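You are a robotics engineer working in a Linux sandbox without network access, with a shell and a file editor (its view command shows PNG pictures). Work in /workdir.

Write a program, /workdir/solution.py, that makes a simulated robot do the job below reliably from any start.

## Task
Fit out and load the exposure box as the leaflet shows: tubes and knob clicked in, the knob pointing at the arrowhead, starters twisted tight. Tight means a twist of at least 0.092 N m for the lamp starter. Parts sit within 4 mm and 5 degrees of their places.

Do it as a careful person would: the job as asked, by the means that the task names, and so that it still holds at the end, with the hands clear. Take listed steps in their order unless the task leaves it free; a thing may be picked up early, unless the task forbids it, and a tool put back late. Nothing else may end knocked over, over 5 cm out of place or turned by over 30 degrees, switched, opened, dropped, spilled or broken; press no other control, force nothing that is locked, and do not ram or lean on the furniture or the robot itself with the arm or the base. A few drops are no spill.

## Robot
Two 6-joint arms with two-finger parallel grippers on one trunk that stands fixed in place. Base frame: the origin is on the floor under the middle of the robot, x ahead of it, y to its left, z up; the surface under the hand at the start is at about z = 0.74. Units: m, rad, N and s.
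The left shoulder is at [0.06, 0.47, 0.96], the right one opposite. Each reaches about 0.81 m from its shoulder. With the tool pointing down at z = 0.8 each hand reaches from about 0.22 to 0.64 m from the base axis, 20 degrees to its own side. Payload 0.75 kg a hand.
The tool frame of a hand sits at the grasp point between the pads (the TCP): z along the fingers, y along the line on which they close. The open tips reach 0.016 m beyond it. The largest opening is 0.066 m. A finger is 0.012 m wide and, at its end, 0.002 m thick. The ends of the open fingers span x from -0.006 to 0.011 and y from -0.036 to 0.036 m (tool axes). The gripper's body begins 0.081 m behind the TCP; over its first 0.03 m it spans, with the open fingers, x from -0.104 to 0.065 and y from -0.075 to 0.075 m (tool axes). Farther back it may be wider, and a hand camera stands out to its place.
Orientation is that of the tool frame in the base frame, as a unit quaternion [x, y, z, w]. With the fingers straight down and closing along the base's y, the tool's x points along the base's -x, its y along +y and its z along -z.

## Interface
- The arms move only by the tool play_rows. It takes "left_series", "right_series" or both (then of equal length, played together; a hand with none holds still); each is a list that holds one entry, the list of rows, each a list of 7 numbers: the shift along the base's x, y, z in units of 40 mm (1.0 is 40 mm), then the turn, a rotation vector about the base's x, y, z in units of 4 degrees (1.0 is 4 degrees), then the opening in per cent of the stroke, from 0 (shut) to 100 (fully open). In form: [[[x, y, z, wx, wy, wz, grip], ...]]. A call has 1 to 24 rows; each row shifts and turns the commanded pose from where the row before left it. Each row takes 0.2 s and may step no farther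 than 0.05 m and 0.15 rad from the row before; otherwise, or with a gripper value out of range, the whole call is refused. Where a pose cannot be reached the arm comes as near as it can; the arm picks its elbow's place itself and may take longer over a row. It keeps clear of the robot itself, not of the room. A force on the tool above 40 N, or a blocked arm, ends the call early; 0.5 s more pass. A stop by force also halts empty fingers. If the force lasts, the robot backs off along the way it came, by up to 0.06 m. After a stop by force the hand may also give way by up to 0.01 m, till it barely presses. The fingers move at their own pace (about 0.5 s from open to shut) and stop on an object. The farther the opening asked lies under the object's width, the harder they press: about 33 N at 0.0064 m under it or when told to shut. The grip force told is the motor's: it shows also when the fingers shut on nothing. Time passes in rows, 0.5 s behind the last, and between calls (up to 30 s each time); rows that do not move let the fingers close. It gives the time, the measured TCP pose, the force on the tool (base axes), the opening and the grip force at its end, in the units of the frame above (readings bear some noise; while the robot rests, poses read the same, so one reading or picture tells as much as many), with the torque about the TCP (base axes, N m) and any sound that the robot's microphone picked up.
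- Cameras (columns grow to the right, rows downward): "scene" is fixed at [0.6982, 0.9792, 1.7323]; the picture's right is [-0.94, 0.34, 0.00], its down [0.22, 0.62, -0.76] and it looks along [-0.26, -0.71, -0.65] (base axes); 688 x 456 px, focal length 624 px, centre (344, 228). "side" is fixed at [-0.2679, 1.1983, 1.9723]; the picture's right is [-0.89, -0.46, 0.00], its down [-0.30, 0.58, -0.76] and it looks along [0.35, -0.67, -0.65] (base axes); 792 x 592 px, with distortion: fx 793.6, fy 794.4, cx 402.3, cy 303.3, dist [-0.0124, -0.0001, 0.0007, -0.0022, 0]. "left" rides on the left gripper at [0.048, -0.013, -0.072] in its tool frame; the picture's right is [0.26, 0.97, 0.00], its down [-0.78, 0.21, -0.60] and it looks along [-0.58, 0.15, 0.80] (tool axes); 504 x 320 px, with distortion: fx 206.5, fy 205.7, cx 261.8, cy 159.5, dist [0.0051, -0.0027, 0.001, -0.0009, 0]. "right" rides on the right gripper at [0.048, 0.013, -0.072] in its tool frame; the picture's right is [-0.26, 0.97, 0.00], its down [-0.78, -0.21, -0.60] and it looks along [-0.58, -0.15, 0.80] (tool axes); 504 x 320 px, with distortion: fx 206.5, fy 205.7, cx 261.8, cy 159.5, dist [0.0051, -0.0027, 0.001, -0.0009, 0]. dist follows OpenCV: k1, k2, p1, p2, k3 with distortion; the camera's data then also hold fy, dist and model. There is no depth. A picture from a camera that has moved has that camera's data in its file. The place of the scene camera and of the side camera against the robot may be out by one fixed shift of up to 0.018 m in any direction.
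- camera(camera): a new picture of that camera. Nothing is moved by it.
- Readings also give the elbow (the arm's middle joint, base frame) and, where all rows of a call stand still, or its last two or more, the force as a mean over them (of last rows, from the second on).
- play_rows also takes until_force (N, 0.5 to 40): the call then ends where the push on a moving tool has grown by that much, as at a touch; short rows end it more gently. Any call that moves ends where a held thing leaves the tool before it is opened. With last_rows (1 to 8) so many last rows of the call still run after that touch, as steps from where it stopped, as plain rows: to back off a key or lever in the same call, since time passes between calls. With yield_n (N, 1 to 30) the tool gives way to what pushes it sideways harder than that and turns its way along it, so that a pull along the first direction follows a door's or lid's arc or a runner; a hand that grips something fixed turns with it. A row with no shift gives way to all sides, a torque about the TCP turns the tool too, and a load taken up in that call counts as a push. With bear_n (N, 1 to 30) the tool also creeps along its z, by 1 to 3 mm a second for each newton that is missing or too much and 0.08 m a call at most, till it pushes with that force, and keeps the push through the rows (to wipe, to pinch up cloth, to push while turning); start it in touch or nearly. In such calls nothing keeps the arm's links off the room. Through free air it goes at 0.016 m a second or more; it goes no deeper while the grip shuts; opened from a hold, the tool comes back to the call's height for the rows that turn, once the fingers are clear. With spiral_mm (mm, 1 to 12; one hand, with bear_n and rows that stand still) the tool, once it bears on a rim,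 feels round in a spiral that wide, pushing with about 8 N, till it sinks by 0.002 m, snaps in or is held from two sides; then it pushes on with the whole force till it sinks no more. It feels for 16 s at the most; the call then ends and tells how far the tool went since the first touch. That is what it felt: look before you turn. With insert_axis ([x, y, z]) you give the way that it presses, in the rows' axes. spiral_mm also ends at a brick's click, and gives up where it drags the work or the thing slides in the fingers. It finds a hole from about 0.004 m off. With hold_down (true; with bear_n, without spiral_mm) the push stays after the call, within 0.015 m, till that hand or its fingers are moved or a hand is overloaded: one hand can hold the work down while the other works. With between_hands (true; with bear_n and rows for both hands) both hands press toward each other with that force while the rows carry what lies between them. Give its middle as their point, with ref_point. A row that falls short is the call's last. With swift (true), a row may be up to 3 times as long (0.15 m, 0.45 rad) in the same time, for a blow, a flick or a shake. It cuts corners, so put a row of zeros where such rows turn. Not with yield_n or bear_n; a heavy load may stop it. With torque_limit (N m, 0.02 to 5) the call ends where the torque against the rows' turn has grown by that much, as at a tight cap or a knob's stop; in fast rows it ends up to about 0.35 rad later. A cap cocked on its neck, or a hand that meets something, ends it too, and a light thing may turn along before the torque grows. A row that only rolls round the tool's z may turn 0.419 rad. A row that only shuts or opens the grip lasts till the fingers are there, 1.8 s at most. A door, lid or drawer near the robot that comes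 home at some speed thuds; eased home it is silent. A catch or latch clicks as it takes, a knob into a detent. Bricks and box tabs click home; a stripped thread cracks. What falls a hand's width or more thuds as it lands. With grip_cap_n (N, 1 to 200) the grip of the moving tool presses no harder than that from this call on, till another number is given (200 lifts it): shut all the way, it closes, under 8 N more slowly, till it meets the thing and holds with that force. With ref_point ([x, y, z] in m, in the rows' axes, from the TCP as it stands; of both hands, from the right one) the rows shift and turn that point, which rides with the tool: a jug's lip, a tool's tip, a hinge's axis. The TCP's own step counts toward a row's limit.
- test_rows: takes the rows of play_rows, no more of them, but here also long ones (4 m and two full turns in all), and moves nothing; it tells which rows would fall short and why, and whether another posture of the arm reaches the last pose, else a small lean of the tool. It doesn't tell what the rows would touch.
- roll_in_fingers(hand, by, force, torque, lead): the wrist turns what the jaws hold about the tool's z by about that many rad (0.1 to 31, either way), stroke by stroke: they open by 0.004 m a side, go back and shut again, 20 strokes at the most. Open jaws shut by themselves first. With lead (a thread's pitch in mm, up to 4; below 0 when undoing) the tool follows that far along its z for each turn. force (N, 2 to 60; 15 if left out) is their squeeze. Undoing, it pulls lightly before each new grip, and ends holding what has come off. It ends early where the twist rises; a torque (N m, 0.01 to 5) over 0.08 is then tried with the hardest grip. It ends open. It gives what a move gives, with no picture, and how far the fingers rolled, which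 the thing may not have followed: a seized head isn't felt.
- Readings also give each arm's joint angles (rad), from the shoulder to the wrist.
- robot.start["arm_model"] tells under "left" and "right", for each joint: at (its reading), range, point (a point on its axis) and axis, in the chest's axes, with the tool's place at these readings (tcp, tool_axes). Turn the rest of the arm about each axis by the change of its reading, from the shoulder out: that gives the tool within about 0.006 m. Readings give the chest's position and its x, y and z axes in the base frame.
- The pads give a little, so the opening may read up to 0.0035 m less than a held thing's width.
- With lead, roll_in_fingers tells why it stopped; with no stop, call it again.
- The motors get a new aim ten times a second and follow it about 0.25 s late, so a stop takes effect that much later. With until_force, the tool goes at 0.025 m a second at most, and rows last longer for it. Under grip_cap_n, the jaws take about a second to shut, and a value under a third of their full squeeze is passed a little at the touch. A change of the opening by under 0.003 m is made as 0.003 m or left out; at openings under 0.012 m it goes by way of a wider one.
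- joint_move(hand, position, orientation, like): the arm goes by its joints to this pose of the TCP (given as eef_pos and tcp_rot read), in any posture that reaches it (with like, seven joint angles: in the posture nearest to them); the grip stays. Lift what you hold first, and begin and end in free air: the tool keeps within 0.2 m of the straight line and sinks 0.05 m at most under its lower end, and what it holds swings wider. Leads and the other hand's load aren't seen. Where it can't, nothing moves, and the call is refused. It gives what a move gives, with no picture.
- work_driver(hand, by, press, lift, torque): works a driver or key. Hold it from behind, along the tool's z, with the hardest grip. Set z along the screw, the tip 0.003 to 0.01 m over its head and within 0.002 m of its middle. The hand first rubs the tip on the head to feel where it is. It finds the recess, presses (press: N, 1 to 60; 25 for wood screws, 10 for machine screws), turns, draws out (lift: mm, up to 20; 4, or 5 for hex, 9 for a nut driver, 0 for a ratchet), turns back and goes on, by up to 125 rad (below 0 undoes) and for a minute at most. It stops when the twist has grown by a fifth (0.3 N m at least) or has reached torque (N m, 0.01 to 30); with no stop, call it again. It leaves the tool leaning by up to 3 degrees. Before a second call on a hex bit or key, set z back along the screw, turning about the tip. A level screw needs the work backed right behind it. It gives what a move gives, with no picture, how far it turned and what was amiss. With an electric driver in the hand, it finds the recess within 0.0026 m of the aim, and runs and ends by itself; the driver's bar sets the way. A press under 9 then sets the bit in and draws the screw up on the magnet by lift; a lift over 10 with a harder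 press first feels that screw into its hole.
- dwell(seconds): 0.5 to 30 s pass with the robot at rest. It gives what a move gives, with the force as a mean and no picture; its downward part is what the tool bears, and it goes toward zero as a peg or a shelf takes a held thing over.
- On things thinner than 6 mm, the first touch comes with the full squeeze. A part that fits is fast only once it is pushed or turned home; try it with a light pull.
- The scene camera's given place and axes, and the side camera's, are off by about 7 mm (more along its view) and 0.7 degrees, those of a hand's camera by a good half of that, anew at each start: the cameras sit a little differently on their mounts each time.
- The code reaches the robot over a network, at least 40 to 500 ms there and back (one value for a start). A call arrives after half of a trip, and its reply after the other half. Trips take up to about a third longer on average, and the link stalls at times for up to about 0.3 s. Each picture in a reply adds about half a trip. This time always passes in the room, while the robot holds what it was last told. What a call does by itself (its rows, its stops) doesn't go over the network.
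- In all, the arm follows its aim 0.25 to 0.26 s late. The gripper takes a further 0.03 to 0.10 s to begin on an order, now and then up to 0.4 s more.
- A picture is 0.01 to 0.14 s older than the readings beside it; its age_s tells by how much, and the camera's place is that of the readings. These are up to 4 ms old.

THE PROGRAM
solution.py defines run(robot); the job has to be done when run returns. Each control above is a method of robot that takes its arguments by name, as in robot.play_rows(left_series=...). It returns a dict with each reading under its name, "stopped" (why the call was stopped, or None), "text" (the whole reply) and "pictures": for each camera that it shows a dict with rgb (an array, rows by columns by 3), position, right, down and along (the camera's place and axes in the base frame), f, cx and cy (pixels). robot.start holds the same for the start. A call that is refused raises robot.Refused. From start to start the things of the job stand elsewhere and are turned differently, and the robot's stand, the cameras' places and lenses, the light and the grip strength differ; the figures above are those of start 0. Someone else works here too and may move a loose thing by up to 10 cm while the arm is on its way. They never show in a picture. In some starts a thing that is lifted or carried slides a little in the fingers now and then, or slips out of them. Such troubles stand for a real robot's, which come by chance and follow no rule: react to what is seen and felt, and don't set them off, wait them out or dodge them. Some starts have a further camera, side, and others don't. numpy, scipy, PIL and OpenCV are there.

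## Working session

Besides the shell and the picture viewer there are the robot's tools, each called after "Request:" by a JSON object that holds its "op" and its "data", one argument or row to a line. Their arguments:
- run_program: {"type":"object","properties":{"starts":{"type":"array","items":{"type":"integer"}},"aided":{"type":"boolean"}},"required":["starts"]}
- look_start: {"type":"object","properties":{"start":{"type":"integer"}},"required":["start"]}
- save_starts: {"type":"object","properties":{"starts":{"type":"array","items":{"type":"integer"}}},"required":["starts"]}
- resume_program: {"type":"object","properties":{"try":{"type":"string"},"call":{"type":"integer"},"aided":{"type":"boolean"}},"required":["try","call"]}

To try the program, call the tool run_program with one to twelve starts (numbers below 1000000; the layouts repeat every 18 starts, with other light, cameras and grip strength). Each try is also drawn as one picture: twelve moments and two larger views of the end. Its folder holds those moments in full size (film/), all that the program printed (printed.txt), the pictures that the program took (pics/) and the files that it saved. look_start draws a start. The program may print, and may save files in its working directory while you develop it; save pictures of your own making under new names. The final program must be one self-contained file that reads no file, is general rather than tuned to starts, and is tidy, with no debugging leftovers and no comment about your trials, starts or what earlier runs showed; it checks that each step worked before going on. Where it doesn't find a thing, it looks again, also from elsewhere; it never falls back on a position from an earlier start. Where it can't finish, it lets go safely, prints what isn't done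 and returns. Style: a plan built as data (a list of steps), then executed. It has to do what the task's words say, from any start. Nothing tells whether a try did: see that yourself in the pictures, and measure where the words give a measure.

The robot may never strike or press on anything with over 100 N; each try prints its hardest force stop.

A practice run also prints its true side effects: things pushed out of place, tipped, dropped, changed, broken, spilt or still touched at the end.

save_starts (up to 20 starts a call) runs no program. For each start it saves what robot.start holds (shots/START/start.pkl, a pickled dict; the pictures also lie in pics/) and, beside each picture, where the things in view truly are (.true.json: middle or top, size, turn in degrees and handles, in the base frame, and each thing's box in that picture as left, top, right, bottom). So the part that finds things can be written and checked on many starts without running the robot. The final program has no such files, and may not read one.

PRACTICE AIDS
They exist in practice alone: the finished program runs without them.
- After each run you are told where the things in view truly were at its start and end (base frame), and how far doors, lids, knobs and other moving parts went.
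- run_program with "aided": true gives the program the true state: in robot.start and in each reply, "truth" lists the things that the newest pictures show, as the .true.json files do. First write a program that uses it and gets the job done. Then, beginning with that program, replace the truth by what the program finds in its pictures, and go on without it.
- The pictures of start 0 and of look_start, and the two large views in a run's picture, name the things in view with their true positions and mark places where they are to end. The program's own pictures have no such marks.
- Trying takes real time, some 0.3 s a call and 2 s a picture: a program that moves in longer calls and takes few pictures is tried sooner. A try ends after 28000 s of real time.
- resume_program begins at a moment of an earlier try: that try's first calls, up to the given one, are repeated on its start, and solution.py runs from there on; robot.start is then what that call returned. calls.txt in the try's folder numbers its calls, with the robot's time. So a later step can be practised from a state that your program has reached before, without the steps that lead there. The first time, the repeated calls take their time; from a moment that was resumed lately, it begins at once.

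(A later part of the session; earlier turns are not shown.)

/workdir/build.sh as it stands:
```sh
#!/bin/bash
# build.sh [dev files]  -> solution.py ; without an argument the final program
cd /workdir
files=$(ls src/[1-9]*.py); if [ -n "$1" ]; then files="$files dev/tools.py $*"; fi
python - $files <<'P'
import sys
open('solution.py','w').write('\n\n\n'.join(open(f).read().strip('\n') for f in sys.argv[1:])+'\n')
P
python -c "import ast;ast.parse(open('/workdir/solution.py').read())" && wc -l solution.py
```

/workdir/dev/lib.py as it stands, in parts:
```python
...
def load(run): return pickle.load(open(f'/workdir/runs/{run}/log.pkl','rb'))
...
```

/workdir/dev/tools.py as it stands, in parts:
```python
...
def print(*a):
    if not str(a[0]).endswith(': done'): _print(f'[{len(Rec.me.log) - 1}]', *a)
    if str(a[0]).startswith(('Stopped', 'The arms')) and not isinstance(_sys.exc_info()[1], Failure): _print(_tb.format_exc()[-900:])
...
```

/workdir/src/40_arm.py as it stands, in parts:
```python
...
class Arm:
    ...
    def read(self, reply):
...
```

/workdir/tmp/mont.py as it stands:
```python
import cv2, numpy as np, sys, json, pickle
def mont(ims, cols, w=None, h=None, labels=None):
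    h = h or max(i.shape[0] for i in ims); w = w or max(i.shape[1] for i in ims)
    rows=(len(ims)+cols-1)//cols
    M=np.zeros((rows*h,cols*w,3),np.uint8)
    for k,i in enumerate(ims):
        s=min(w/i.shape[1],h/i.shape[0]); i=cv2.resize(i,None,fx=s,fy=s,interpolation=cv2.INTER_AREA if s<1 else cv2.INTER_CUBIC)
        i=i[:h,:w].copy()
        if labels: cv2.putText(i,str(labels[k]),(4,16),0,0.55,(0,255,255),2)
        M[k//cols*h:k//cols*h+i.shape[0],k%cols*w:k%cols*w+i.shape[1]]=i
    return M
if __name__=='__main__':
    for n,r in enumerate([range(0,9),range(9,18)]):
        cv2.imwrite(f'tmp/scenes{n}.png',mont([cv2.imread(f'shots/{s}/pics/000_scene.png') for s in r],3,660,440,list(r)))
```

```bash
cd /workdir && sleep 45; cat tmp/mock.out; python dev/tr.py mock | cut -c1-400
```

```text
1 t=5 cpu=1 survey: [74] leg ('right', 0, 16, 0, array([ 444., -352.,   12.]), array([426.,   0.,  22.]), True) 
75 t=162 cpu=50 tube 1: [91] misfit -0.4 0.1 0.0 | -0.1 0.0 0.1 [91] leg ('right', 0, 16, 0, array([ 478., -366.,   12.]), array([384.,   0.,  22.]), True) 
92 t=187 cpu=53 tube 2: [108] misfit -0.4 -0.0 0.1 | 0.0 0.1 -0.0 [108] leg ('right', 0, 16, 0, array([ 610., -426.,    8.]), array([342.,   0.,  22.]), True) 
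109 t=215 cpu=56 tube 3: [126] misfit -0.0 -0.1 -0.1 | 0.0 -0.0 0.1 [126] leg ('right', 0, 21, 0, array([ 353., -256.,   18.]), array([ 439., -142.,   40.]), True) 
127 t=242 cpu=59 starter 1: [153] misfit -1.7 -1.9 -2.8 | -0.1 0.1 0.0 [153] leg ('right', 13, 21, 0, array([ 311., -279.,   10.]), array([ 440., -295.,   10.]), False) 
154 t=286 cpu=67 starter 2: [167] leg ('right', 8, 21, 45, array([ 440., -295.,   10.]), array([ 400., -295.,   18.]), False) [182] leg ('right', 0, 21, 0, array([ 400., -295.,   18.]), array([ 394., -142.,   40.]), True) [209] misfit -1.4 -0.9 -2.6 | 0.2 0.2 0.0 [209] leg ('right', 20, 21, 15, array([ 374., -393.,   10.]), array([ 460., -340.,   10.]), False) 
210 t=379 cpu=81 starter 3: [222] leg ('right', 8, 21, 45, array([ 460., -340.,   10.]), array([ 420., -265.,   18.]), False) [237] leg ('right', 0, 21, 0, array([ 420., -265.,   18.]), array([ 349., -142.,   40.]), True) [264] misfit -1.0 -0.3 -2.3 | 0.1 0.1 0.1 [264] leg ('right', 7, 30, 0, array([ 355., -517.,   -0.]), array([ 326., -183.,   35.]), True) 
265 t=470 cpu=92 knob: [281] misfit -0.0 -0.1 -0.1 | -0.1 -0.0 -0.6 [281] leg ('left', 21, 10, 0, array([555., 316.,  -0.]), array([384.,   0.,  46.]), True) 
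282 t=499 cpu=94 glass: [304] misfit -0.1 0.6 -1.8 | -0.3 -0.1 0.0 [304] leg ('left', 0, 18, 0, array([287., 374.,  -0.]), array([384.,   0.,  51.]), True) 
305 t=539 cpu=98 screen: [323] misfit -0.2 0.3 2.7 | 0.1 -0.0 0.1 [323] leg ('right', 0, 14, 0, array([ 236., -295.,    0.]), array([384.,   1.,  53.]), True) 
324 t=574 cpu=101 pad: [344] misfit 0.0 0.4 1.7 | -0.1 0.0 -0.1 [344] leg ('right', 2, 44, 12, array([ 260., -442.,   -0.]), array([384.,  43.,  74.]), True) 
345 t=609 cpu=105 weight 1: [362] misfit 0.3 -0.4 -0.7 | 0.0 -0.0 -0.0 
```

```bash
cd /workdir && sleep 5; cat tmp/mock.out; ./build.sh dev/e22.py
```

```text
2036 solution.py
```

Request:
{"op": "run_program", "data": {
  "starts": [72,74,78,79,84,88],
  "aided": true
}}

```text
start 72: the program ran to its end; ended at 2603 s after 1604 calls; force stops 3, the hardest at 53 N; side effects: none; picture: runs/025_start72/film.png
truly, at the start (base frame, m): framed glass middle [0.557, 0.316, 0.749], turned -170.0 degrees; pink coated screen middle [0.288, 0.374, 0.754], turned 105.0 degrees; pressure pad middle [0.236, -0.295, 0.765], turned -94.0 degrees; red ring weight middle [0.486, -0.538, 0.75], turned -110.0 degrees; red ring weight middle [0.26, -0.442, 0.75], turned -105.0 degrees; lamp tube middle [0.445, -0.353, 0.753], turned -111.0 degrees; lamp starter middle [0.312, -0.279, 0.75], turned 87.0 degrees; lamp tube middle [0.479, -0.366, 0.753], turned -111.0 degrees; lamp starter middle [0.354, -0.256, 0.758], turned -60.0 degrees; lamp tube middle [0.61, -0.426, 0.748], turned 88.0 degrees; lamp starter middle [0.374, -0.393, 0.75], turned -161.0 degrees; timer knob middle [0.355, -0.517, 0.748], turned 97.0 degrees; exposure box middle [0.385, -0.049, 0.767], turned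 -90.0 degrees; tube rest middle [0.479, -0.366, 0.746], turned -111.0 degrees; exposure leaflet middle [0.631, -0.058, 0.873], turned -92.0 degrees
truly, at the end (base frame, m): framed glass middle [0.384, -0.001, 0.795], turned -90.0 degrees; pink coated screen middle [0.382, -0.002, 0.805], turned -90.0 degrees; pressure pad middle [0.385, -0.002, 0.818], turned 90.0 degrees; red ring weight middle [0.385, -0.043, 0.824], turned -53.0 degrees; red ring weight middle [0.35, 0.016, 0.835], turned -180.0 degrees; lamp tube middle [0.427, 0.0, 0.762], turned -90.0 degrees; lamp starter middle [0.395, -0.142, 0.78], turned -174.0 degrees; lamp tube middle [0.385, 0.0, 0.762], turned -90.0 degrees; lamp starter middle [0.44, -0.142, 0.78], turned -144.0 degrees; lamp tube middle [0.343, 0.0, 0.762], turned 90.0 degrees; lamp starter middle [0.35, -0.142, 0.78], turned -155.0 degrees; timer knob middle [0.31, -0.381, 0.755], turned 94.0 degrees; tube rest middle [0.475, -0.365, 0.746], turned -111.0 degrees
[118] DROP tube [400. -63. 140.]
[120] tube 2, attempt 1: the tube slipped from the fingers
[278] tube 3, attempt 1: the tube is not fast
[422] DROP starter [ 376. -373.   37.]
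[424] starter 3, attempt 1: the starter slipped from the fingers
[497] DROP knob [ 335. -395.   58.]
[499] knob, attempt 1: the knob slipped from the fingers
[545] knob, attempt 2: the knob could not be brought
[589] knob, attempt 3: the knob could not be brought
[633] knob, attempt 4: the knob could not be brought
[675] knob, attempt 5: the knob could not be brought
[717] knob, attempt 6: the knob could not be brought
[761] knob, attempt 7: the knob could not be brought
[761] FAILED knob gave up on knob
[771] DROP glass [545. 312. 117.]
[773] glass, attempt 1: the glass slipped from the fingers
[809] DROP screen [359. 122. 135.]
[811] screen, attempt 1: the screen slipped from the fingers
[852] DROP pad [ 287. -178.  135.]
[854] pad, attempt 1: the pad slipped from the fingers
[864] pad, attempt 2: the fingers met something at the pad
[876] pad, attempt 3: the fingers met something at the pad
[926] DROP weight [373.  22. 141.]
[928] weight 1, attempt 1: the weight slipped from the fingers
[956] weight 1, attempt 2: the hand cannot take the weight to its place as it lies in the fingers
[1001] weight 1, attempt 3: the hand cannot take the weight to its place as it lies in the fingers
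[1140] weight 1, attempt 4: the weight did not go into its place
[1297] weight 1, attempt 5: the weight did not go into its place
[1426] weight 1, attempt 6: the weight did not go into its place
[1563] weight 1, attempt 7: the weight did not go into its place
[1563] FAILED weight 1 gave up on weight 1
time 2602.6 cpu 288 calls 1605

start 74: the program ran to its end; ended at 1175 s after 686 calls; force stops 0; side effects: none; picture: runs/025_start74/film.png
truly, at the start (base frame, m): framed glass middle [0.612, 0.403, 0.749], turned 145.0 degrees; pink coated screen middle [0.369, 0.373, 0.754], turned -78.0 degrees; pressure pad middle [0.335, -0.187, 0.765], turned -88.0 degrees; red ring weight middle [0.337, -0.34, 0.75], turned -173.0 degrees; red ring weight middle [0.38, -0.44, 0.75], turned -30.0 degrees; lamp tube middle [0.552, -0.251, 0.753], turned -68.0 degrees; lamp starter middle [0.464, -0.145, 0.75], turned 67.0 degrees; lamp tube middle [0.586, -0.237, 0.753], turned -68.0 degrees; lamp starter middle [0.421, -0.289, 0.75], turned 151.0 degrees; lamp tube middle [0.619, -0.223, 0.753], turned -68.0 degrees; lamp starter middle [0.489, -0.242, 0.758], turned -97.0 degrees; timer knob middle [0.509, -0.367, 0.748], turned -20.0 degrees; exposure box middle [0.485, 0.051, 0.767], turned -90.0 degrees; tube rest middle [0.586, -0.237, 0.746], turned -68.0 degrees
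truly, at the end (base frame, m): framed glass middle [0.485, 0.1, 0.795], turned -90.0 degrees; pink coated screen middle [0.485, 0.1, 0.805], turned -90.0 degrees; pressure pad middle [0.485, 0.1, 0.818], turned -90.0 degrees; red ring weight middle [0.485, 0.142, 0.824], turned -141.0 degrees; red ring weight middle [0.485, 0.059, 0.824], turned 171.0 degrees; lamp tube middle [0.485, 0.099, 0.762], turned 90.0 degrees; lamp starter middle [0.539, -0.043, 0.78], turned 171.0 degrees; lamp tube middle [0.527, 0.099, 0.762], turned 90.0 degrees; lamp starter middle [0.449, -0.042, 0.78], turned 48.0 degrees; lamp tube middle [0.443, 0.1, 0.762], turned 90.0 degrees; lamp starter middle [0.494, -0.043, 0.78], turned 177.0 degrees; timer knob middle [0.426, -0.083, 0.783], turned -90.0 degrees
[83] DROP tube [ 551. -171.   73.]
[85] tube 1, attempt 1: the tube slipped from the fingers
[242] DROP starter [ 448. -154.   38.]
[244] starter 1, attempt 1: the starter slipped from the fingers
[409] DROP knob [ 511. -349.   48.]
[411] knob, attempt 1: the knob slipped from the fingers
[455] DROP glass [507. 242. 119.]
[457] glass, attempt 1: the glass slipped from the fingers
[496] DROP screen [445. 247. 104.]
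[498] screen, attempt 1: the screen slipped from the fingers
[528] screen, attempt 2: the screen is 7.6 mm and 1.6 degrees off
[576] DROP pad [318. -40.  55.]
[578] pad, attempt 1: the pad slipped from the fingers
[651] DROP weight [290. -30.  43.]
[653] weight 2, attempt 1: the weight slipped from the fingers
time 1175.3 cpu 93 calls 687

start 78: the program ran to its end; ended at 1200 s after 662 calls; force stops 0; side effects: none; picture: runs/025_start78/film.png
truly, at the start (base frame, m): framed glass middle [0.701, 0.44, 0.749], turned 157.0 degrees; pink coated screen middle [0.417, 0.52, 0.754], turned 114.0 degrees; pressure pad middle [0.343, -0.192, 0.765], turned 106.0 degrees; red ring weight middle [0.539, -0.321, 0.75], turned -105.0 degrees; red ring weight middle [0.337, 0.077, 0.75], turned -70.0 degrees; lamp tube middle [0.554, -0.2, 0.753], turned -86.0 degrees; lamp starter middle [0.442, -0.133, 0.75], turned 56.0 degrees; lamp tube middle [0.59, -0.197, 0.753], turned -86.0 degrees; lamp starter middle [0.596, -0.1, 0.75], turned -173.0 degrees; lamp tube middle [0.689, -0.226, 0.748], turned 93.0 degrees; lamp starter middle [0.494, -0.23, 0.75], turned 98.0 degrees; timer knob middle [0.44, -0.292, 0.748], turned 98.0 degrees; exposure box middle [0.485, 0.101, 0.767], turned -90.0 degrees; tube rest middle [0.59, -0.197, 0.746], turned -86.0 degrees
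truly, at the end (base frame, m): framed glass middle [0.485, 0.151, 0.795], turned -90.0 degrees; pink coated screen middle [0.485, 0.153, 0.805], turned -90.0 degrees; pressure pad middle [0.485, 0.152, 0.818], turned 90.0 degrees; red ring weight middle [0.485, 0.11, 0.824], turned -70.0 degrees; red ring weight middle [0.485, 0.194, 0.824], turned -85.0 degrees; lamp tube middle [0.527, 0.15, 0.762], turned -90.0 degrees; lamp starter middle [0.54, 0.008, 0.78], turned -107.0 degrees; lamp tube middle [0.485, 0.15, 0.762], turned -90.0 degrees; lamp starter middle [0.665, -0.032, 0.751], turned -61.0 degrees; lamp tube middle [0.443, 0.15, 0.762], turned 90.0 degrees; lamp starter middle [0.495, 0.008, 0.78], turned 112.0 degrees; timer knob middle [0.426, -0.033, 0.783], turned -88.0 degrees
[155] DROP tube [431. -74.  70.]
[157] tube 3, attempt 1: the tube slipped from the fingers
[215] starter 1, attempt 1: the fingers met something at the starter
[381] starter 3, attempt 1: no grasp takes a starter to its place
[387] starter 3, attempt 2: no grasp takes a starter to its place
[393] starter 3, attempt 3: no grasp takes a starter to its place
[399] starter 3, attempt 4: no grasp takes a starter to its place
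[405] starter 3, attempt 5: no grasp takes a starter to its place
[411] starter 3, attempt 6: no grasp takes a starter to its place
[417] starter 3, attempt 7: no grasp takes a starter to its place
[417] FAILED starter 3 gave up on starter 3
[427] DROP knob [ 431. -142.   64.]
[429] knob, attempt 1: the knob slipped from the fingers
[473] DROP glass [622. 416. 121.]
[475] glass, attempt 1: the glass slipped from the fingers
[517] DROP screen [413. 429. 103.]
[519] screen, attempt 1: the screen slipped from the fingers
[556] DROP pad [ 337. -166.   51.]
[558] pad, attempt 1: the pad slipped from the fingers
[629] DROP weight [312. -64.  40.]
[631] weight 2, attempt 1: the weight slipped from the fingers
time 1200.0 cpu 122 calls 663

start 79: the program ran to its end; ended at 1535 s after 798 calls; force stops 0; side effects: none; picture: runs/025_start79/film.png
truly, at the start (base frame, m): framed glass middle [0.573, 0.377, 0.749], turned -99.0 degrees; pink coated screen middle [0.353, 0.364, 0.754], turned 59.0 degrees; pressure pad middle [0.247, -0.282, 0.765], turned 94.0 degrees; red ring weight middle [0.351, -0.401, 0.75], turned 47.0 degrees; red ring weight middle [0.524, -0.444, 0.75], turned -93.0 degrees; lamp tube middle [0.433, -0.322, 0.753], turned -74.0 degrees; lamp starter middle [0.344, -0.202, 0.75], turned -147.0 degrees; lamp tube middle [0.468, -0.312, 0.753], turned -74.0 degrees; lamp starter middle [0.459, -0.208, 0.758], turned -78.0 degrees; lamp tube middle [0.654, -0.293, 0.748], turned 85.0 degrees; lamp starter middle [0.335, -0.325, 0.75], turned 77.0 degrees; timer knob middle [0.459, -0.474, 0.748], turned -46.0 degrees; exposure box middle [0.385, 0.001, 0.767], turned -90.0 degrees; tube rest middle [0.469, -0.312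, 0.746], turned -74.0 degrees
truly, at the end (base frame, m): framed glass middle [0.386, 0.05, 0.795], turned -90.0 degrees; pink coated screen middle [0.388, 0.051, 0.805], turned -90.0 degrees; pressure pad middle [0.39, 0.051, 0.818], turned -90.0 degrees; red ring weight middle [0.391, 0.093, 0.824], turned -59.0 degrees; red ring weight middle [0.376, 0.007, 0.835], turned 105.0 degrees; lamp tube middle [0.385, 0.05, 0.762], turned 90.0 degrees; lamp starter middle [0.395, -0.092, 0.78], turned -141.0 degrees; lamp tube middle [0.427, 0.05, 0.762], turned -90.0 degrees; lamp starter middle [0.44, -0.092, 0.78], turned -165.0 degrees; lamp tube middle [0.343, 0.05, 0.762], turned 90.0 degrees; lamp starter middle [0.35, -0.092, 0.78], turned -124.0 degrees; timer knob middle [0.327, -0.133, 0.783], turned -90.0 degrees; tube rest middle [0.469, -0.313, 0.746], turned -75.0 degrees
[134] DROP tube [ 503. -139.  104.]
[136] tube 3, attempt 1: the tube slipped from the fingers
[200] DROP starter [ 375. -206.   40.]
[202] starter 2, attempt 1: the starter slipped from the fingers
[309] DROP knob [ 445. -445.   35.]
[311] knob, attempt 1: the knob slipped from the fingers
[357] DROP glass [431. 145. 105.]
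[359] glass, attempt 1: the glass slipped from the fingers
[395] DROP screen [355. 296. 102.]
[397] screen, attempt 1: the screen slipped from the fingers
[436] DROP pad [353. -10. 138.]
[438] pad, attempt 1: the pad slipped from the fingers
[488] weight 1, attempt 1: the weight is 5.2 mm and 5.6 degrees off
[527] DROP weight [ 434. -171.  126.]
[529] weight 2, attempt 1: the weight slipped from the fingers
[569] weight 2, attempt 2: the weight could not be brought
[582] weight 2, attempt 3: the fingers did not shut on the weight
[618] weight 2, attempt 4: the weight is 6.0 mm and 0.8 degrees off
[630] weight 2, attempt 5: the fingers did not shut on the weight
[641] weight 2, attempt 6: the fingers did not shut on the weight
[792] FAILED weight 2 no weight was found
time 1535.4 cpu 93 calls 799

start 84: the program ran to its end; ended at 1393 s after 799 calls; force stops 0; side effects: none; picture: runs/025_start84/film.png
truly, at the start (base frame, m): framed glass middle [0.61, 0.496, 0.749], turned -46.0 degrees; pink coated screen middle [0.363, 0.429, 0.754], turned 68.0 degrees; pressure pad middle [0.307, -0.213, 0.765], turned -88.0 degrees; red ring weight middle [0.359, -0.345, 0.75], turned 100.0 degrees; red ring weight middle [0.543, -0.314, 0.75], turned -105.0 degrees; lamp tube middle [0.47, -0.159, 0.753], turned -93.0 degrees; lamp starter middle [0.364, -0.094, 0.758], turned -99.0 degrees; lamp tube middle [0.506, -0.161, 0.753], turned -93.0 degrees; lamp starter middle [0.275, -0.099, 0.75], turned -10.0 degrees; lamp tube middle [0.542, -0.163, 0.753], turned -93.0 degrees; lamp starter middle [0.479, -0.286, 0.75], turned -84.0 degrees; timer knob middle [0.4, -0.264, 0.748], turned 1.0 degrees; exposure box middle [0.435, 0.101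, 0.767], turned -90.0 degrees; tube rest middle [0.507, -0.161, 0.746], turned -93.0 degrees; exposure leaflet middle [0.703, 0.119, 0.873], turned -97.0 degrees
truly, at the end (base frame, m): framed glass middle [0.434, 0.15, 0.795], turned -90.0 degrees; pink coated screen middle [0.433, 0.149, 0.805], turned -89.0 degrees; pressure pad middle [0.435, 0.149, 0.818], turned 91.0 degrees; red ring weight middle [0.435, 0.191, 0.824], turned 143.0 degrees; red ring weight middle [0.436, 0.106, 0.824], turned -39.0 degrees; lamp tube middle [0.477, 0.15, 0.762], turned -90.0 degrees; lamp starter middle [0.49, 0.008, 0.78], turned -161.0 degrees; lamp tube middle [0.435, 0.15, 0.762], turned -90.0 degrees; lamp starter middle [0.445, 0.008, 0.78], turned 91.0 degrees; lamp tube middle [0.393, 0.15, 0.762], turned -90.0 degrees; lamp starter middle [0.4, 0.008, 0.78], turned 174.0 degrees; timer knob middle [0.377, -0.033, 0.783], turned -92.0 degrees
[154] DROP tube [267.   7.  50.]
[156] tube 3, attempt 1: the tube slipped from the fingers
[196] DROP starter [492.  -2. 101.]
[198] starter 1, attempt 1: the starter slipped from the fingers
[390] DROP knob [ 404. -263.   76.]
[392] knob, attempt 1: the knob slipped from the fingers
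[451] DROP glass [564. 404. 133.]
[453] glass, attempt 1: the glass slipped from the fingers
[488] DROP screen [411. 326. 104.]
[490] screen, attempt 1: the screen slipped from the fingers
[522] screen, attempt 2: the screen is 5.8 mm and 1.6 degrees off
[557] DROP pad [ 295. -116.   53.]
[559] pad, attempt 1: the pad slipped from the fingers
[664] weight 1, attempt 1: the weight is 4.3 mm and 1.6 degrees off
[689] weight 1, attempt 2: the weight is 4.8 mm and 2.4 degrees off
[714] weight 1, attempt 3: the weight is 5.3 mm and 1.2 degrees off
[752] DROP weight [290. -69.  41.]
[754] weight 2, attempt 1: the weight slipped from the fingers
[771] weight 2, attempt 2: the weight slipped from the fingers
time 1393.3 cpu 99 calls 800

start 88: the program ran to its end; ended at 1388 s after 710 calls; force stops 0; side effects: ex pad is still touched; picture: runs/025_start88/film.png
truly, at the start (base frame, m): framed glass middle [0.503, 0.417, 0.749], turned -89.0 degrees; pink coated screen middle [0.285, 0.464, 0.754], turned -71.0 degrees; pressure pad middle [0.23, -0.065, 0.765], turned -91.0 degrees; red ring weight middle [0.245, -0.376, 0.75], turned -172.0 degrees; red ring weight middle [0.36, -0.401, 0.75], turned 65.0 degrees; lamp tube middle [0.448, -0.2, 0.753], turned -90.0 degrees; lamp starter middle [0.359, -0.111, 0.75], turned -34.0 degrees; lamp tube middle [0.484, -0.2, 0.753], turned -90.0 degrees; lamp starter middle [0.326, -0.188, 0.75], turned -25.0 degrees; lamp tube middle [0.656, -0.164, 0.748], turned 89.0 degrees; lamp starter middle [0.288, -0.246, 0.75], turned 10.0 degrees; timer knob middle [0.32, -0.335, 0.748], turned -42.0 degrees; exposure box middle [0.385, 0.101, 0.767], turned -90.0 degrees; tube rest middle [0.485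, -0.2, 0.746], turned -90.0 degrees
truly, at the end (base frame, m): framed glass middle [0.384, 0.15, 0.795], turned -90.0 degrees; pink coated screen middle [0.385, 0.152, 0.805], turned -90.0 degrees; pressure pad middle [0.223, 0.03, 0.789], turned -151.0 degrees; red ring weight middle [0.245, -0.376, 0.75], turned -172.0 degrees; red ring weight middle [0.36, -0.401, 0.75], turned 65.0 degrees; lamp tube middle [0.427, 0.149, 0.762], turned 90.0 degrees; lamp starter middle [0.439, 0.007, 0.78], turned -167.0 degrees; lamp tube middle [0.385, 0.149, 0.762], turned -90.0 degrees; lamp starter middle [0.394, 0.007, 0.78], turned -139.0 degrees; lamp tube middle [0.343, 0.15, 0.762], turned 90.0 degrees; lamp starter middle [0.349, 0.008, 0.78], turned -167.0 degrees; timer knob middle [0.326, -0.033, 0.783], turned -91.0 degrees; tube rest middle [0.478, -0.197, 0.746], turned -90.0 degrees
[117] DROP tube [ 464. -185.   77.]
[119] tube 2, attempt 1: the tube slipped from the fingers
[129] tube 2, attempt 2: the fingers met something at the tube
[295] DROP starter [ 352. -181.   40.]
[297] starter 2, attempt 1: the starter slipped from the fingers
[423] DROP knob [ 320. -326.   46.]
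[425] knob, attempt 1: the knob slipped from the fingers
[465] DROP glass [421. 224. 110.]
[467] glass, attempt 1: the glass slipped from the fingers
[508] DROP screen [289. 416. 105.]
[510] screen, attempt 1: the screen slipped from the fingers
[550] DROP pad [310.  68. 161.]
[552] pad, attempt 1: the pad slipped from the fingers
[706] FAILED pad no pad was found
[706] Stopped: no pad was found. Not done: pad, weight 1, weight 2.
time 1388.3 cpu 148 calls 711
```

```bash
cd /workdir; python dev/tr.py 025_start78 | cut -c1-1500 | sed -n 4,9p; python dev/tr.py 025_start78 205 222
```

```text
111 t=238 cpu=38 tube 2: [126] leg ('left', 0, 16, 0, array([292.,   7.,   9.]), array([485., 149.,  22.]), True) [147] misfit 0.2 -1.1 -0.4 | 0.0 0.0 0.2 [147] leg ('right', 8, 16, 23, array([ 689., -227.,   10.]), array([290.,   5.,   9.]), False) 
148 t=299 cpu=40 tube 3: [155] DROP [431. -74.  70.] [157] SETBACK the tube slipped from the fingers [161] box 484.9 100.2 [163] leg ('right', 0, 16, 0, array([ 460., -172.,    9.]), array([290.,   5.,   9.]), False) [177] leg ('left', 0, 16, 0, array([292.,   7.,   9.]), array([443., 149.,  22.]), True) [203] misfit 0.1 -0.5 -0.0 | 0.1 -0.0 -0.2 [203] leg ('right', 24, 21, 24, array([596., -99.,  10.]), array([ 460., -340.,   10.]), False) 
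204 t=395 cpu=47 starter 1: [207] leg None [207] leg ('right', 8, 21, 45, array([ 493., -231.,   10.]), array([350., -55.,  18.]), False) [215] SETBACK the fingers met something at the starter [219] box 484.9 100.2 [221] leg None [221] leg ('right', 13, 21, 0, array([ 520., -193.,   10.]), array([ 460., -340.,   10.]), False) [238] leg ('right', 8, 21, 45, array([ 460., -339.,   10.]), array([350., -55.,  18.]), False) [253] leg ('left', 3, 21, 24, array([352., -55.,  18.]), array([540.,   7.,  40.]), True) [294] misfit 0.4 -1.2 0.8 | 0.1 -0.2 0.1 [294] leg None [294] leg ('right', 20, 21, 0, array([ 493., -232.,   10.]), array([ 460., -340.,   10.]), False) 
295 t=576 cpu=67 starter 2: [309] leg ('right', 8, 21, 45, array([ 462., -339.,   10.]), array([350.,   5.,  18.]), False) [323] leg ('left', 1, 21, 12, array([354.,  14.,  18.]), array([495.,   7.,  40.]), True) [381] misfit 0.4 -0.1 -1.0 | -0.0 0.5 0.0 [381] leg None [381] SETBACK no grasp takes a starter to its place 
382 t=716 cpu=74 starter 3: [385] box 484.9 100.2 [387] leg None [387] SETBACK no grasp takes a starter to its place [391] box 484.9 100.2 [393] leg None [393] SETBACK no grasp takes a starter to its place [397] box 484.9 100.2 [399] leg None [399] SETBACK no grasp takes a starter to its place [403] box 483.5 100.8 [405] leg None [405] SETBACK no grasp takes a starter to its place [409] box 483.5 100.8 [411] leg None [411] SETBACK no grasp takes a starter to its place [415] box 483.5 100.8 [417] leg None [417] SETBACK no grasp takes a starter to its place [419] leg ('right', 7, 30, 0, array([ 437., -293.,   -0.]), array([425., -33.,  35.]), True) 
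420 t=790 cpu=96 knob: [427] DROP [ 431. -142.   64.] [429] SETBACK the knob slipped from the fingers [433] box 483.5 100.8 [435] leg ('right', 0, 30, 0, array([ 432., -142.,    0.]), array([425., -33.,  35.]), True) [463] misfit -0.1 0.1 -0.5 | 0.0 0.0 2.2 [463] leg ('left', 20, 10, 34, array([704., 438.,  -0.]), array([484., 150.,  46.]), True) 
206 r travel>travel (586.4,-99.7,70.9) err(2.5,0.5,2.9)
207 r fetch leg None leg ('right', 8, 21, 45, ([ 493., -231.,   10.]), ([350., -55.,  18.]), False)
209 r travel>travel (492.4,-217.3,68.4) err(1.3,-2.0,-2.0)
210 r fetch
211 r close_on>glide (491.0,-215.8,43.8) err(-1.7,1.4,-1.7) F(-12,-11,4) g34.5
212 r settle>nudge (494.7,-216.6,45.1) err(2.1,-0.2,0.6) F(2,1,-1) g34.5
213 r settle>nudge (491.0,-217.5,43.0) err(-1.7,-0.4,-2.3) F(12,11,-4) g34.5
214 r settle>nudge (493.1,-217.7,42.9) err(0.4,-0.6,-0.1) F(0,1,-2) g34.5
215 r close_on>glide (497.2,-219.0,30.1) err(4.4,-1.8,8.7) F(-11,-11,10) g34.5 SETBACK the fingers met something at the starter
216 r clear_hands>grip (496.6,-219.0,30.1) F(1,2,1) g44.7
217 r clear_hands>glide (496.5,-219.0,72.6) err(-0.1,0.1,2.5) F(15,14,-6) g44.7
218 r travel>travel (444.4,47.2,240.3) err(0.5,2.8,5.7)
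219 r take_stock>look box 484.9 100.2
220 r travel>travel (473.4,-254.5,159.0) err(-1.1,-0.5,0.4)
221 r take_stock>look leg None leg ('right', 13, 21, 0, ([ 520., -193.,   10.]), ([ 460., -340.,   10.]), False)
```

View /workdir/runs/025_start78/film.png

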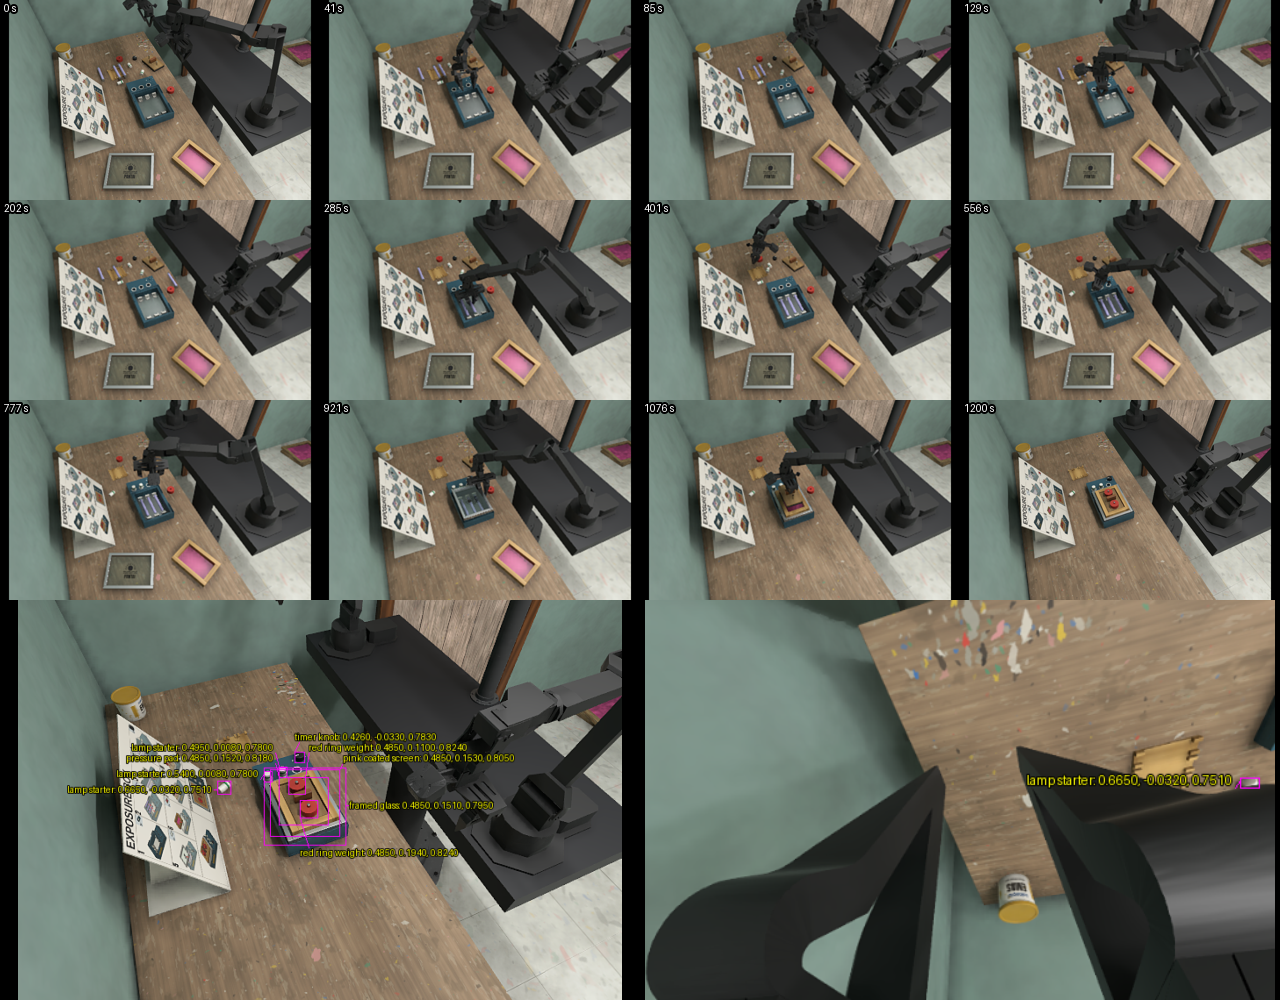

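```bash
cd /workdir && cat > tmp/hist.py <<'E'
"""true moves of a kind: python tmp/hist.py RUN kind [a b]"""
exec(open('/workdir/dev/lib.py').read())
log=load(sys.argv[1]); a,b=(map(int,sys.argv[3:5]) if len(sys.argv)>3 else (0,9999)); last=set()
for i,(n,kw,r,t) in enumerate(log):
    if not a<=i<=b: continue
    now={(tuple(int(round(v)) for v in np.array(x['centre'])*1000-[0,0,740]),x['yaw'],x['tilt']) for x in r.get('truth',[]) if sys.argv[2] in x['name'] and 'rest' not in x['name']}
    if now-last and not t.get('held'): print(i,t.get('step'),'>'.join(t.get('stack',[])[-4:-1]),*sorted(now-last))
    last|=now
E
python tmp/hist.py 025_start78 starter 0 225; python - <<'E'
import pickle
s=pickle.load(open('/workdir/shots/0/start.pkl','rb'))
print({k:v for k,v in s['arm_model']['right'].items() if k in('range','point')})
E
python dev/tr.py 025_start79 | cut -c1-2500 | tail -4;  python tmp/hist.py 025_start79 weight 460 800;  python tmp/hist.py 025_start79 pad 430 800
```

```text
0 None  ((442, -133, 10), 56.0, 90) ((494, -230, 10), 98.0, 90) ((596, -100, 10), -173.0, 90)
206 starter 1 travel>travel>drive ((665, -32, 11), -61.0, 90)
215 starter 1 close_on>glide>drive ((521, -191, 10), -24.0, 90)
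216 starter 1 persist>clear_hands>grip ((521, -191, 10), -25.0, 90)
{'range': [[-3.05433, 3.05433], [-1.81514, 1.22173], [0.0, 0.0], [0.03491, 3.10669], [-3.05433, 3.05433], [-1.8326, 2.19911], [-3.05433, 3.05433]], 'point': [[0.06, -0.47, -0.048], [0.06, -0.47, 0.0], [0.06, -0.47, 0.0], [0.1053, -0.4616, 0.3024], [0.3009, -0.4254, 0.2814], [0.3987, -0.4073, 0.271], [0.3977, -0.4075, 0.1662]]}
387 t=690 cpu=69 screen: [395] DROP [355. 296. 102.] [397] SETBACK the screen slipped from the fingers [401] box 382.1 3.3 [403] leg ('left', 0, 18, 0, array([356., 296.,  -0.]), array([382.,  52.,  51.]), True) [426] misfit 0.0 0.5 -0.1 | -0.1 -0.2 0.2 [426] leg ('right', 2, 14, 12, array([ 242., -280.,   -0.]), array([382.,  53.,  53.]), True) 
427 t=753 cpu=71 pad: [436] DROP [353. -10. 138.] [438] SETBACK the pad slipped from the fingers [442] box 380.3 2.1 [444] leg ('left', 0, 14, 2, array([351.,  -5.,  79.]), array([381.,  52.,  53.]), True) [468] misfit 0.6 0.9 0.4 | 0.8 -0.1 -0.4 [468] leg ('right', 4, 44, 24, array([ 348., -399.,    0.]), array([382.,  94.,  74.]), True) 
469 t=826 cpu=77 weight 1: [488] misfit -0.1 1.1 5.1 | 0.1 0.1 5.6 [488] SETBACK the weight is 5.2 mm and 5.6 degrees off [492] box 380.3 2.1 [494] leg ('left', 0, 44, 1, array([380.,  91.,  78.]), array([382.,  94.,  74.]), True) [519] misfit 0.7 -1.0 1.0 | 0.0 -0.0 0.0 [519] leg ('right', 0, 44, 0, array([ 520., -441.,   -0.]), array([381.,  10.,  74.]), True) 
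520 t=902 cpu=79 weight 2: [527] DROP [ 434. -171.  126.] [529] SETBACK the weight slipped from the fingers [533] box 380.3 2.1 [539] leg ('right', 0, 44, 0, array([ 376., -188.,   -0.]), array([381.,  10.,  74.]), True) [542] leg ('right', 0, 44, 0, array([ 376., -179.,    0.]), array([381.,  10.,  74.]), True) [545] leg ('right', 0, 44, 0, array([ 377., -189.,   -0.]), array([381.,  10.,  74.]), True) [548] leg ('right', 0, 44, 0, array([ 376., -179.,   -0.]), array([381.,  10.,  74.]), True) [551] leg ('right', 0, 44, 0, array([ 377., -190.,    0.]), array([381.,  10.,  74.]), True) [554] leg ('right', 0, 44, 0, array([ 377., -180.,    0.]), array([381.,  10.,  74.]), True) [557] leg ('right', 0, 44, 0, array([ 379., -189.,   -0.]), array([381.,  10.,  74.]), True) [560] leg ('right', 0, 44, 0, array([ 376., -179.,   -0.]), array([381.,  10.,  74.]), True) [563] leg ('right', 0, 44, 0, array([ 376., -190.,   -0.]), array([381.,  10.,  74.]), True) [566] leg ('right', 0, 44, 0, array([ 376., -180.,   -0.]), array([381.,  10.,  74.]), True) [569] SETBACK the weight could not be brought [573] box 380.3 2.1 [577] leg ('right', 0, 44, 0, array([ 377., -184.,   -0.]), array([381.,  10.,  74.]), True) [582] SETBACK the fingers did not shut on the weight [586] box 380.3 2.1 [593] leg ('right', 0, 44, 0, array([ 374., -191.,    0.]), array([381.,  10.,  74.]), True) [618] misfit -2.1 -5.4 1.6 | -0.6 0.4 -0.0 [618] SETBACK the weight is 6.0 mm and 0.8 degrees off [622] box 380.3 2.1 [624] leg ('left', 0, 44, 1, array([375.,  -4.,  77.]), array([381.,  10.,  74.]), True) [630] SETBACK the fingers did not shut on the weight [630] STOP stopped in row 1 (left hand): the held t [634] box 381.7 4.0 [636] leg ('left', 0, 44, 2, array([375.,   7.,  73.]), array([382.,  12.,  74.]), True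) [641] SETBACK the fingers did not shut on the weight [645] box 380.5 3.5 
476 weight 1 travel>travel>drive ((385, 75, 148), -65.0, 2)
525 weight 2 fetch>close_on>grip ((526, -443, 10), -98.0, 0)
582 weight 2 fetch>close_on>grip ((378, -191, 22), 175.0, 88)
583 weight 2 persist>clear_hands>grip ((379, -192, 20), -179.0, 90)
600 weight 2 fetch>close_on>grip ((379, -191, 20), -180.0, 90)
630 weight 2 fetch>close_on>grip ((377, 6, 95), 93.0, 90) ((391, 93, 84), -59.0, 0)
631 weight 2 persist>clear_hands>grip ((377, 5, 95), 93.0, 90)
641 weight 2 fetch>close_on>grip ((376, 7, 95), 106.0, 90) ((391, 92, 84), -59.0, 0)
642 weight 2 persist>clear_hands>grip ((376, 7, 95), 105.0, 90)
430 pad persist>carry_out>fetch ((247, -282, 25), 94.0, 0)
433 pad fetch>close_on>grip ((247, -281, 25), 94.0, 0)
435 pad lower_into>travel>drive ((351, -27, 140), -128.0, 8)
630 weight 2 fetch>close_on>grip ((391, 51, 78), -90.0, 0)
641 weight 2 fetch>close_on>grip ((390, 51, 78), -90.0, 0)
```

```bash
cd /workdir && python dev/tr.py 025_start84 | cut -c1-2500 | tail -4;  python tmp/hist.py 025_start84 weight 600 800; python dev/tr.py 025_start72 | cut -c1-1800 | tail -6;  python tmp/hist.py 025_start72 weight 900 1300;  python tmp/hist.py 025_start72 knob 480 600; python tmp/hist.py 025_start88 pad 540 700; cat dev/pv.py
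```

```text
481 t=899 cpu=76 screen: [488] DROP [411. 326. 104.] [490] SETBACK the screen slipped from the fingers [494] box 442.8 95.9 [496] leg ('left', 7, 18, 0, array([414., 335.,  -0.]), array([443., 145.,  51.]), True) [498] leg ('left', 7, 18, 0, array([426., 336.,   0.]), array([443., 145.,  51.]), True) [500] leg ('left', 7, 18, 0, array([437., 336.,   0.]), array([443., 145.,  51.]), True) [522] misfit 0.6 -0.6 5.7 | 0.2 0.0 -1.6 [522] SETBACK the screen is 5.8 mm and 1.6 degrees off [526] box 445.5 97.4 [528] leg ('left', 0, 18, 4, array([445., 158.,  56.]), array([446., 146.,  51.]), True) [549] misfit -0.3 1.0 0.5 | 0.3 0.1 -0.8 [549] leg ('right', 0, 14, 0, array([ 314., -216.,    0.]), array([270.,   5.,   0.]), False) 
550 t=1000 cpu=82 pad: [557] DROP [ 295. -116.   53.] [559] SETBACK the pad slipped from the fingers [563] box 442.0 98.5 [565] leg ('left', 16, 49, 12, array([ 295., -114.,   -0.]), array([442., 149.,  53.]), True) [631] misfit -1.1 1.1 1.2 | 0.8 0.1 -1.2 [631] leg ('right', 0, 44, 0, array([ 550., -319.,    2.]), array([270.,   5.,   0.]), False) 
632 t=1124 cpu=91 weight 1: [645] leg ('left', 0, 44, 0, array([269.,   6.,   0.]), array([440., 107.,  74.]), True) [664] misfit 1.5 -1.8 3.6 | -0.4 -0.6 -1.4 [664] SETBACK the weight is 4.3 mm and 1.6 degrees off [668] box 445.6 96.7 [670] leg ('left', 0, 44, 0, array([442., 105.,  78.]), array([444., 105.,  74.]), True) [689] misfit 1.8 -1.6 4.1 | -0.3 -0.9 -2.2 [689] SETBACK the weight is 4.8 mm and 2.4 degrees off [693] box 445.6 96.7 [695] leg ('left', 0, 44, 1, array([446., 106.,  78.]), array([444., 105.,  74.]), True) [714] misfit 2.7 -1.6 4.3 | -0.1 -0.6 -1.0 [714] SETBACK the weight is 5.3 mm and 1.2 degrees off [718] box 445.6 96.7 [720] leg ('left', 0, 44, 1, array([446., 104.,  78.]),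 array([444., 105.,  74.]), True) [743] misfit 2.9 -1.6 3.9 | 0.2 -0.7 -0.7 [743] leg ('right', 0, 44, 0, array([ 368., -349.,    0.]), array([270.,   5.,   0.]), False) 
744 t=1298 cpu=96 weight 2: [752] DROP [290. -69.  41.] [754] SETBACK the weight slipped from the fingers [758] box 442.5 98.2 [760] leg ('left', 0, 44, 0, array([290., -66.,   0.]), array([443., 190.,  74.]), True) [771] SETBACK the weight slipped from the fingers [771] STOP stopped in row 6 (left hand): the held t [775] box 441.6 95.1 [777] leg ('left', 0, 44, 0, array([278., -51.,  -0.]), array([442., 187.,  74.]), True) [796] misfit 1.0 -0.2 1.5 | -0.0 -0.4 -1.6 
637 weight 1 fetch>close_on>grip ((543, -313, 10), -104.0, 0)
676 weight 1 fetch>close_on>grip ((433, 111, 88), -42.0, 4)
726 weight 1 fetch>close_on>grip ((435, 108, 88), -40.0, 4)
769 weight 2 fetch>close_on>grip ((283, -62, 10), 141.0, 0)
783 weight 2 fetch>close_on>grip ((271, -47, 10), 132.0, 0)
491 t=912 cpu=78 knob: [497] DROP [ 335. -395.   58.] [499] SETBACK the knob slipped from the fingers [503] box 380.5 -51.7 [505] leg ('right', 7, 30, 0, array([ 304., -385.,   -0.]), array([ 322., -186.,   35.]), True) [509] leg ('right', 7, 30, 0, array([ 303., -385.,   -0.]), array([ 322., -186.,   35.]), True) [513] leg ('right', 7, 30, 0, array([ 302., -385.,   -0.]), array([ 322., -186.,   35.]), True) [517] leg ('right', 7, 30, 0, array([ 301., -385.,   -0.]), array([ 322., -186.,   35.]), True) [521] leg ('right', 7, 30, 0, array([ 302., -385.,   -0.]), array([ 322., -186.,   35.]), True) [525] leg ('right', 7, 30, 0, array([ 301., -384.,   -0.]), array([ 322., -186.,   35.]), True) [529] leg ('right', 7, 30, 0, array([ 302., -385.,   -0.]), array([ 322., -186.,   35.]), True) [533] leg ('right', 7, 30, 0, array([ 301., -385.,   -0.]),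 array([ 322., -186.,   35.]), True) [537] leg ('right', 7, 30, 0, array([ 302., -385.,   -0.]), array([ 322., -186.,   35.]), True) [543] leg ('right', 7, 30, 0, array([ 302., -384.,   -0.]), array([ 322., -186.,   35.]), True) [545] SETBACK the knob could not be brought [549] box 380.5 -51.7 [551] leg ('right', 7, 30, 0, array([ 302., -384.,   -0.]), array([ 322., -186.,   35.]), True) [555] leg ('right', 7, 30, 0, array([ 301., -385.,   -0.]), array([ 322., -186.,   35.]), True) [559] leg ('right', 7, 30, 0, array([ 302., -385.,   -0.]), array([ 322., -186.,   35.]), True) [563] leg ('right', 7, 30, 0, array([ 301., -385.,   -0.]), array([ 322., -186.,   35.]), True) [567] leg ('right', 7, 30, 0, array([ 302., -385.,   -0.]), array([ 322., -186.,   35.]), True) [571] leg ('right', 7, 30, 0, array([ 301., -385.,   -0.]), array([ 322., -186.,   35.]), True) [575] leg ('right', 7, 30, 0, array([ 302., -386.,   -0.]), array([ 322., 
764 t=1452 cpu=244 glass: [771] DROP [545. 312. 117.] [773] SETBACK the glass slipped from the fingers [777] box 380.1 -53.0 [779] leg ('left', 21, 10, 0, array([544., 313.,  -0.]), array([381.,  -4.,  46.]), True) [801] misfit -0.8 -1.0 -0.9 | 1.2 -1.2 0.6 [801] leg ('left', 0, 18, 0, array([286., 372.,   0.]), array([381.,  -4.,  51.]), True) 
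802 t=1516 cpu=249 screen: [809] DROP [359. 122. 135.] [811] SETBACK the screen slipped from the fingers [815] box 380.1 -53.0 [817] leg ('left', 0, 18, 24, array([361., 140.,  45.]), array([381.,  -4.,  51.]), True) [841] misfit -0.3 -0.3 -1.6 | -0.1 -0.0 0.0 [841] leg ('right', 0, 14, 0, array([ 228., -297.,   -0.]), array([380.,  -4.,  53.]), True) 
842 t=1584 cpu=253 pad: [852] DROP [ 287. -178.  135.] [854] SETBACK the pad slipped from the fingers [858] box 380.1 -53.0 [860] leg ('right', 0, 14, 20, array([ 268., -188.,   23.]), array([380.,  -4.,  53.]), True) [864] SETBACK the fingers met something at the pad [864] STOP stopped in row 4 (right hand): the force [868] box 379.6 -51.5 [870] leg ('right', 0, 14, 21, array([ 265., -188.,   26.]), array([380.,  -3.,  53.]), True) [876] SETBACK the fingers met something at the pad [876] STOP stopped in row 4 (right hand): the force [880] box 379.6 -51.5 [882] leg ('right', 15, 49, 9, array([ 266., -186.,   26.]), array([380.,  -3.,  53.]), True) [918] misfit -1.0 -1.6 -0.2 | -0.3 -0.3 0.1 [918] leg ('right', 2, 44, 12, array([ 251., -446.,    0.]), array([379.,  38.,  74.]), True) 
919 t=1718 cpu=262 weight 1: [926] DROP [373.  22. 141.] [928] SETBACK the weight slipped from the fingers [932] box 379.9 -49.9 [934] leg ('left', 0, 44, 1, array([372.,  30.,  74.]), array([380.,  39.,  74.]), True) [937] leg ('right', 1, 44, 12, array([ 476., -543.,    0.]), array([380.,  39.,  74.]), True) [956] SETBACK the hand cannot take the weight to its place as it lies in the fingers [968] box 381.7 -51.1 [970] leg ('left', 0, 44, 1, array([371.,  29.,  74.]), array([381.,  38.,  74.]), True) [973] leg ('right', 1, 44, 12, array([ 481., -549.,    0.]), array([381.,  38.,  74.]), True) [1001] SETBACK the hand cannot take the weight to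 its place as it lies in the fingers [1013] box 381.7 -51.1 [1015] leg ('right', 1, 44, 12, array([ 485., -550.,    0.]), array([381.,  38.,  74.]), True) [1140] SETBACK the weight did not go into its place [1151] box 381.7 -51.1 [1153] leg ('right', 1, 44, 12, array([ 486., -552.,    0.]), array([381.,  38.,  74.]), True) [1297] SETBACK the weight did not go into its place [1308] box 381.7 -51.1 [1310] leg ('right', 1, 44, 12, array([ 487., -554.,    0.]), array([381.,  38.,  74.]), True) [1426] SETBACK the weight did not go into its place [1437] box 381.7 -51.1 [1439] leg ('right', 1, 44, 12, array([ 487., -555.,    0.]), array([381.,  38.,  74.]), True) [1563] SETBACK the weight did not go into its place [1572] leg ('right', 0, 44, 0, array([ 490., -554.,    1.]), array([381., -46.,  74.]), True) 
1573 t=2558 cpu=287 weight 2: [1601] misfit 0.2 0.8 0.0 | 0.2 -0.3 0.2 
924 weight 1 fetch>close_on>grip ((260, -443, 10), -102.0, 0)
944 weight 1 fetch>close_on>grip ((487, -539, 10), -110.0, 0)
946 weight 1 travel>travel>drive ((397, -22, 147), -98.0, 1)
958 weight 1 travel>travel>drive ((493, -539, 76), -101.0, 4)
979 weight 1 fetch>close_on>grip ((490, -545, 10), -104.0, 0)
981 weight 1 travel>travel>drive ((399, -25, 145), -97.0, 0)
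1003 weight 1 travel>travel>drive ((500, -548, 95), -103.0, 5)
1021 weight 1 fetch>close_on>grip ((496, -546, 10), -101.0, 0)
1023 weight 1 travel>travel>drive ((400, -24, 144), -97.0, 1)
1142 weight 1 travel>travel>drive ((489, -538, 114), -99.0, 5)
1158 weight 1 fetch>close_on>grip ((495, -548, 10), -105.0, 0)
1160 weight 1 travel>travel>drive ((399, -25, 145), -96.0, 1)
1299 weight 1 travel>travel>drive ((503, -537, 120), -104.0, 6)
480 starter 3 settle>glide>drive ((355, -517, 8), 97.0, 0)
495 knob fetch>close_on>grip ((356, -518, 9), 97.0, 0)
548 pad fetch>close_on>grip ((230, -64, 25), -91.0, 0)
557 pad travel>travel>drive ((223, 29, 49), -148.0, 135)
575 pad travel>travel>drive ((223, 29, 49), -149.0, 135)
597 pad travel>travel>drive ((223, 30, 49), -149.0, 135)
606 pad travel>travel>drive ((223, 30, 49), -150.0, 135)
668 pad travel>travel>drive ((223, 30, 49), -150.0, 136)
673 pad travel>travel>drive ((223, 30, 49), -151.0, 136)
"""pictures: python dev/pv.py [-r] RUN:i,j,k ...   (-r: raw, no overlay)"""
exec(open('/workdir/dev/lib.py').read())
ims=[];lab=[]; raw='-r' in sys.argv
for a in sys.argv[1:]:
    if ':' not in a: continue
    run,idx=a.split(':'); log=load(run)
    for i in map(int,idx.split(',')):
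        t=log[i][3]; v=view_at(run,log,i); it=[]
        if t['held']: it=[(t['held'][0],t['pose']@inverse(t['mount'])@t.get('held_after',t['held'][1]))]
        it+=[(k,M) for k,M,f in t.get('things_after',t['things']) if k not in('stand','leaflet') and not(t['held'] and not f)]
        ims.append(draw(v,[] if raw else it,2)); lab.append(f"{run} {i} {t['stack'][-2]}")
n=len(ims); cols=1 if n==1 else 2 if n<=6 else 3; w={1:1008,2:756,3:504}[cols]
show(ims,cols,w,w*320//504,lab)
```

```bash
cd /workdir && python dev/pv.py 025_start72:932,934,937,505,507 025_start79:539 025_start79:541 025_start79:622 025_start88:556 2>&1 | tail -3; python - <<'E'
import pickle
for run,a,b in(('025_start72',500,512),('025_start72',928,945),('025_start79',530,545),('025_start88',552,562)):
    log=pickle.load(open(f'/workdir/runs/{run}/log.pkl','rb'))
    print(run,[(i,e[3]['stack'][-2]) for i,e in enumerate(log) if e[0]=='camera' and a<=i<=b])
E
```

```text
  File "<string>", line 85, in view_at
  File "<string>", line 17, in picture
KeyError: 'right'
025_start72 [(503, 'look'), (505, 'look'), (507, 'fetch'), (509, 'look'), (511, 'fetch')]
025_start72 [(932, 'look'), (934, 'look'), (937, 'fetch'), (940, 'fetch')]
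025_start79 [(533, 'look'), (535, 'look'), (537, 'look'), (539, 'look'), (542, 'fetch'), (545, 'fetch')]
025_start88 [(556, 'look'), (558, 'look'), (560, 'look'), (562, 'look')]
```

```bash
cd /workdir && python dev/pv.py 025_start72:932,934,937,505,507 025_start79:539,542,622 025_start88:558 2>&1 | tail -3
```

```text
(no output)
```

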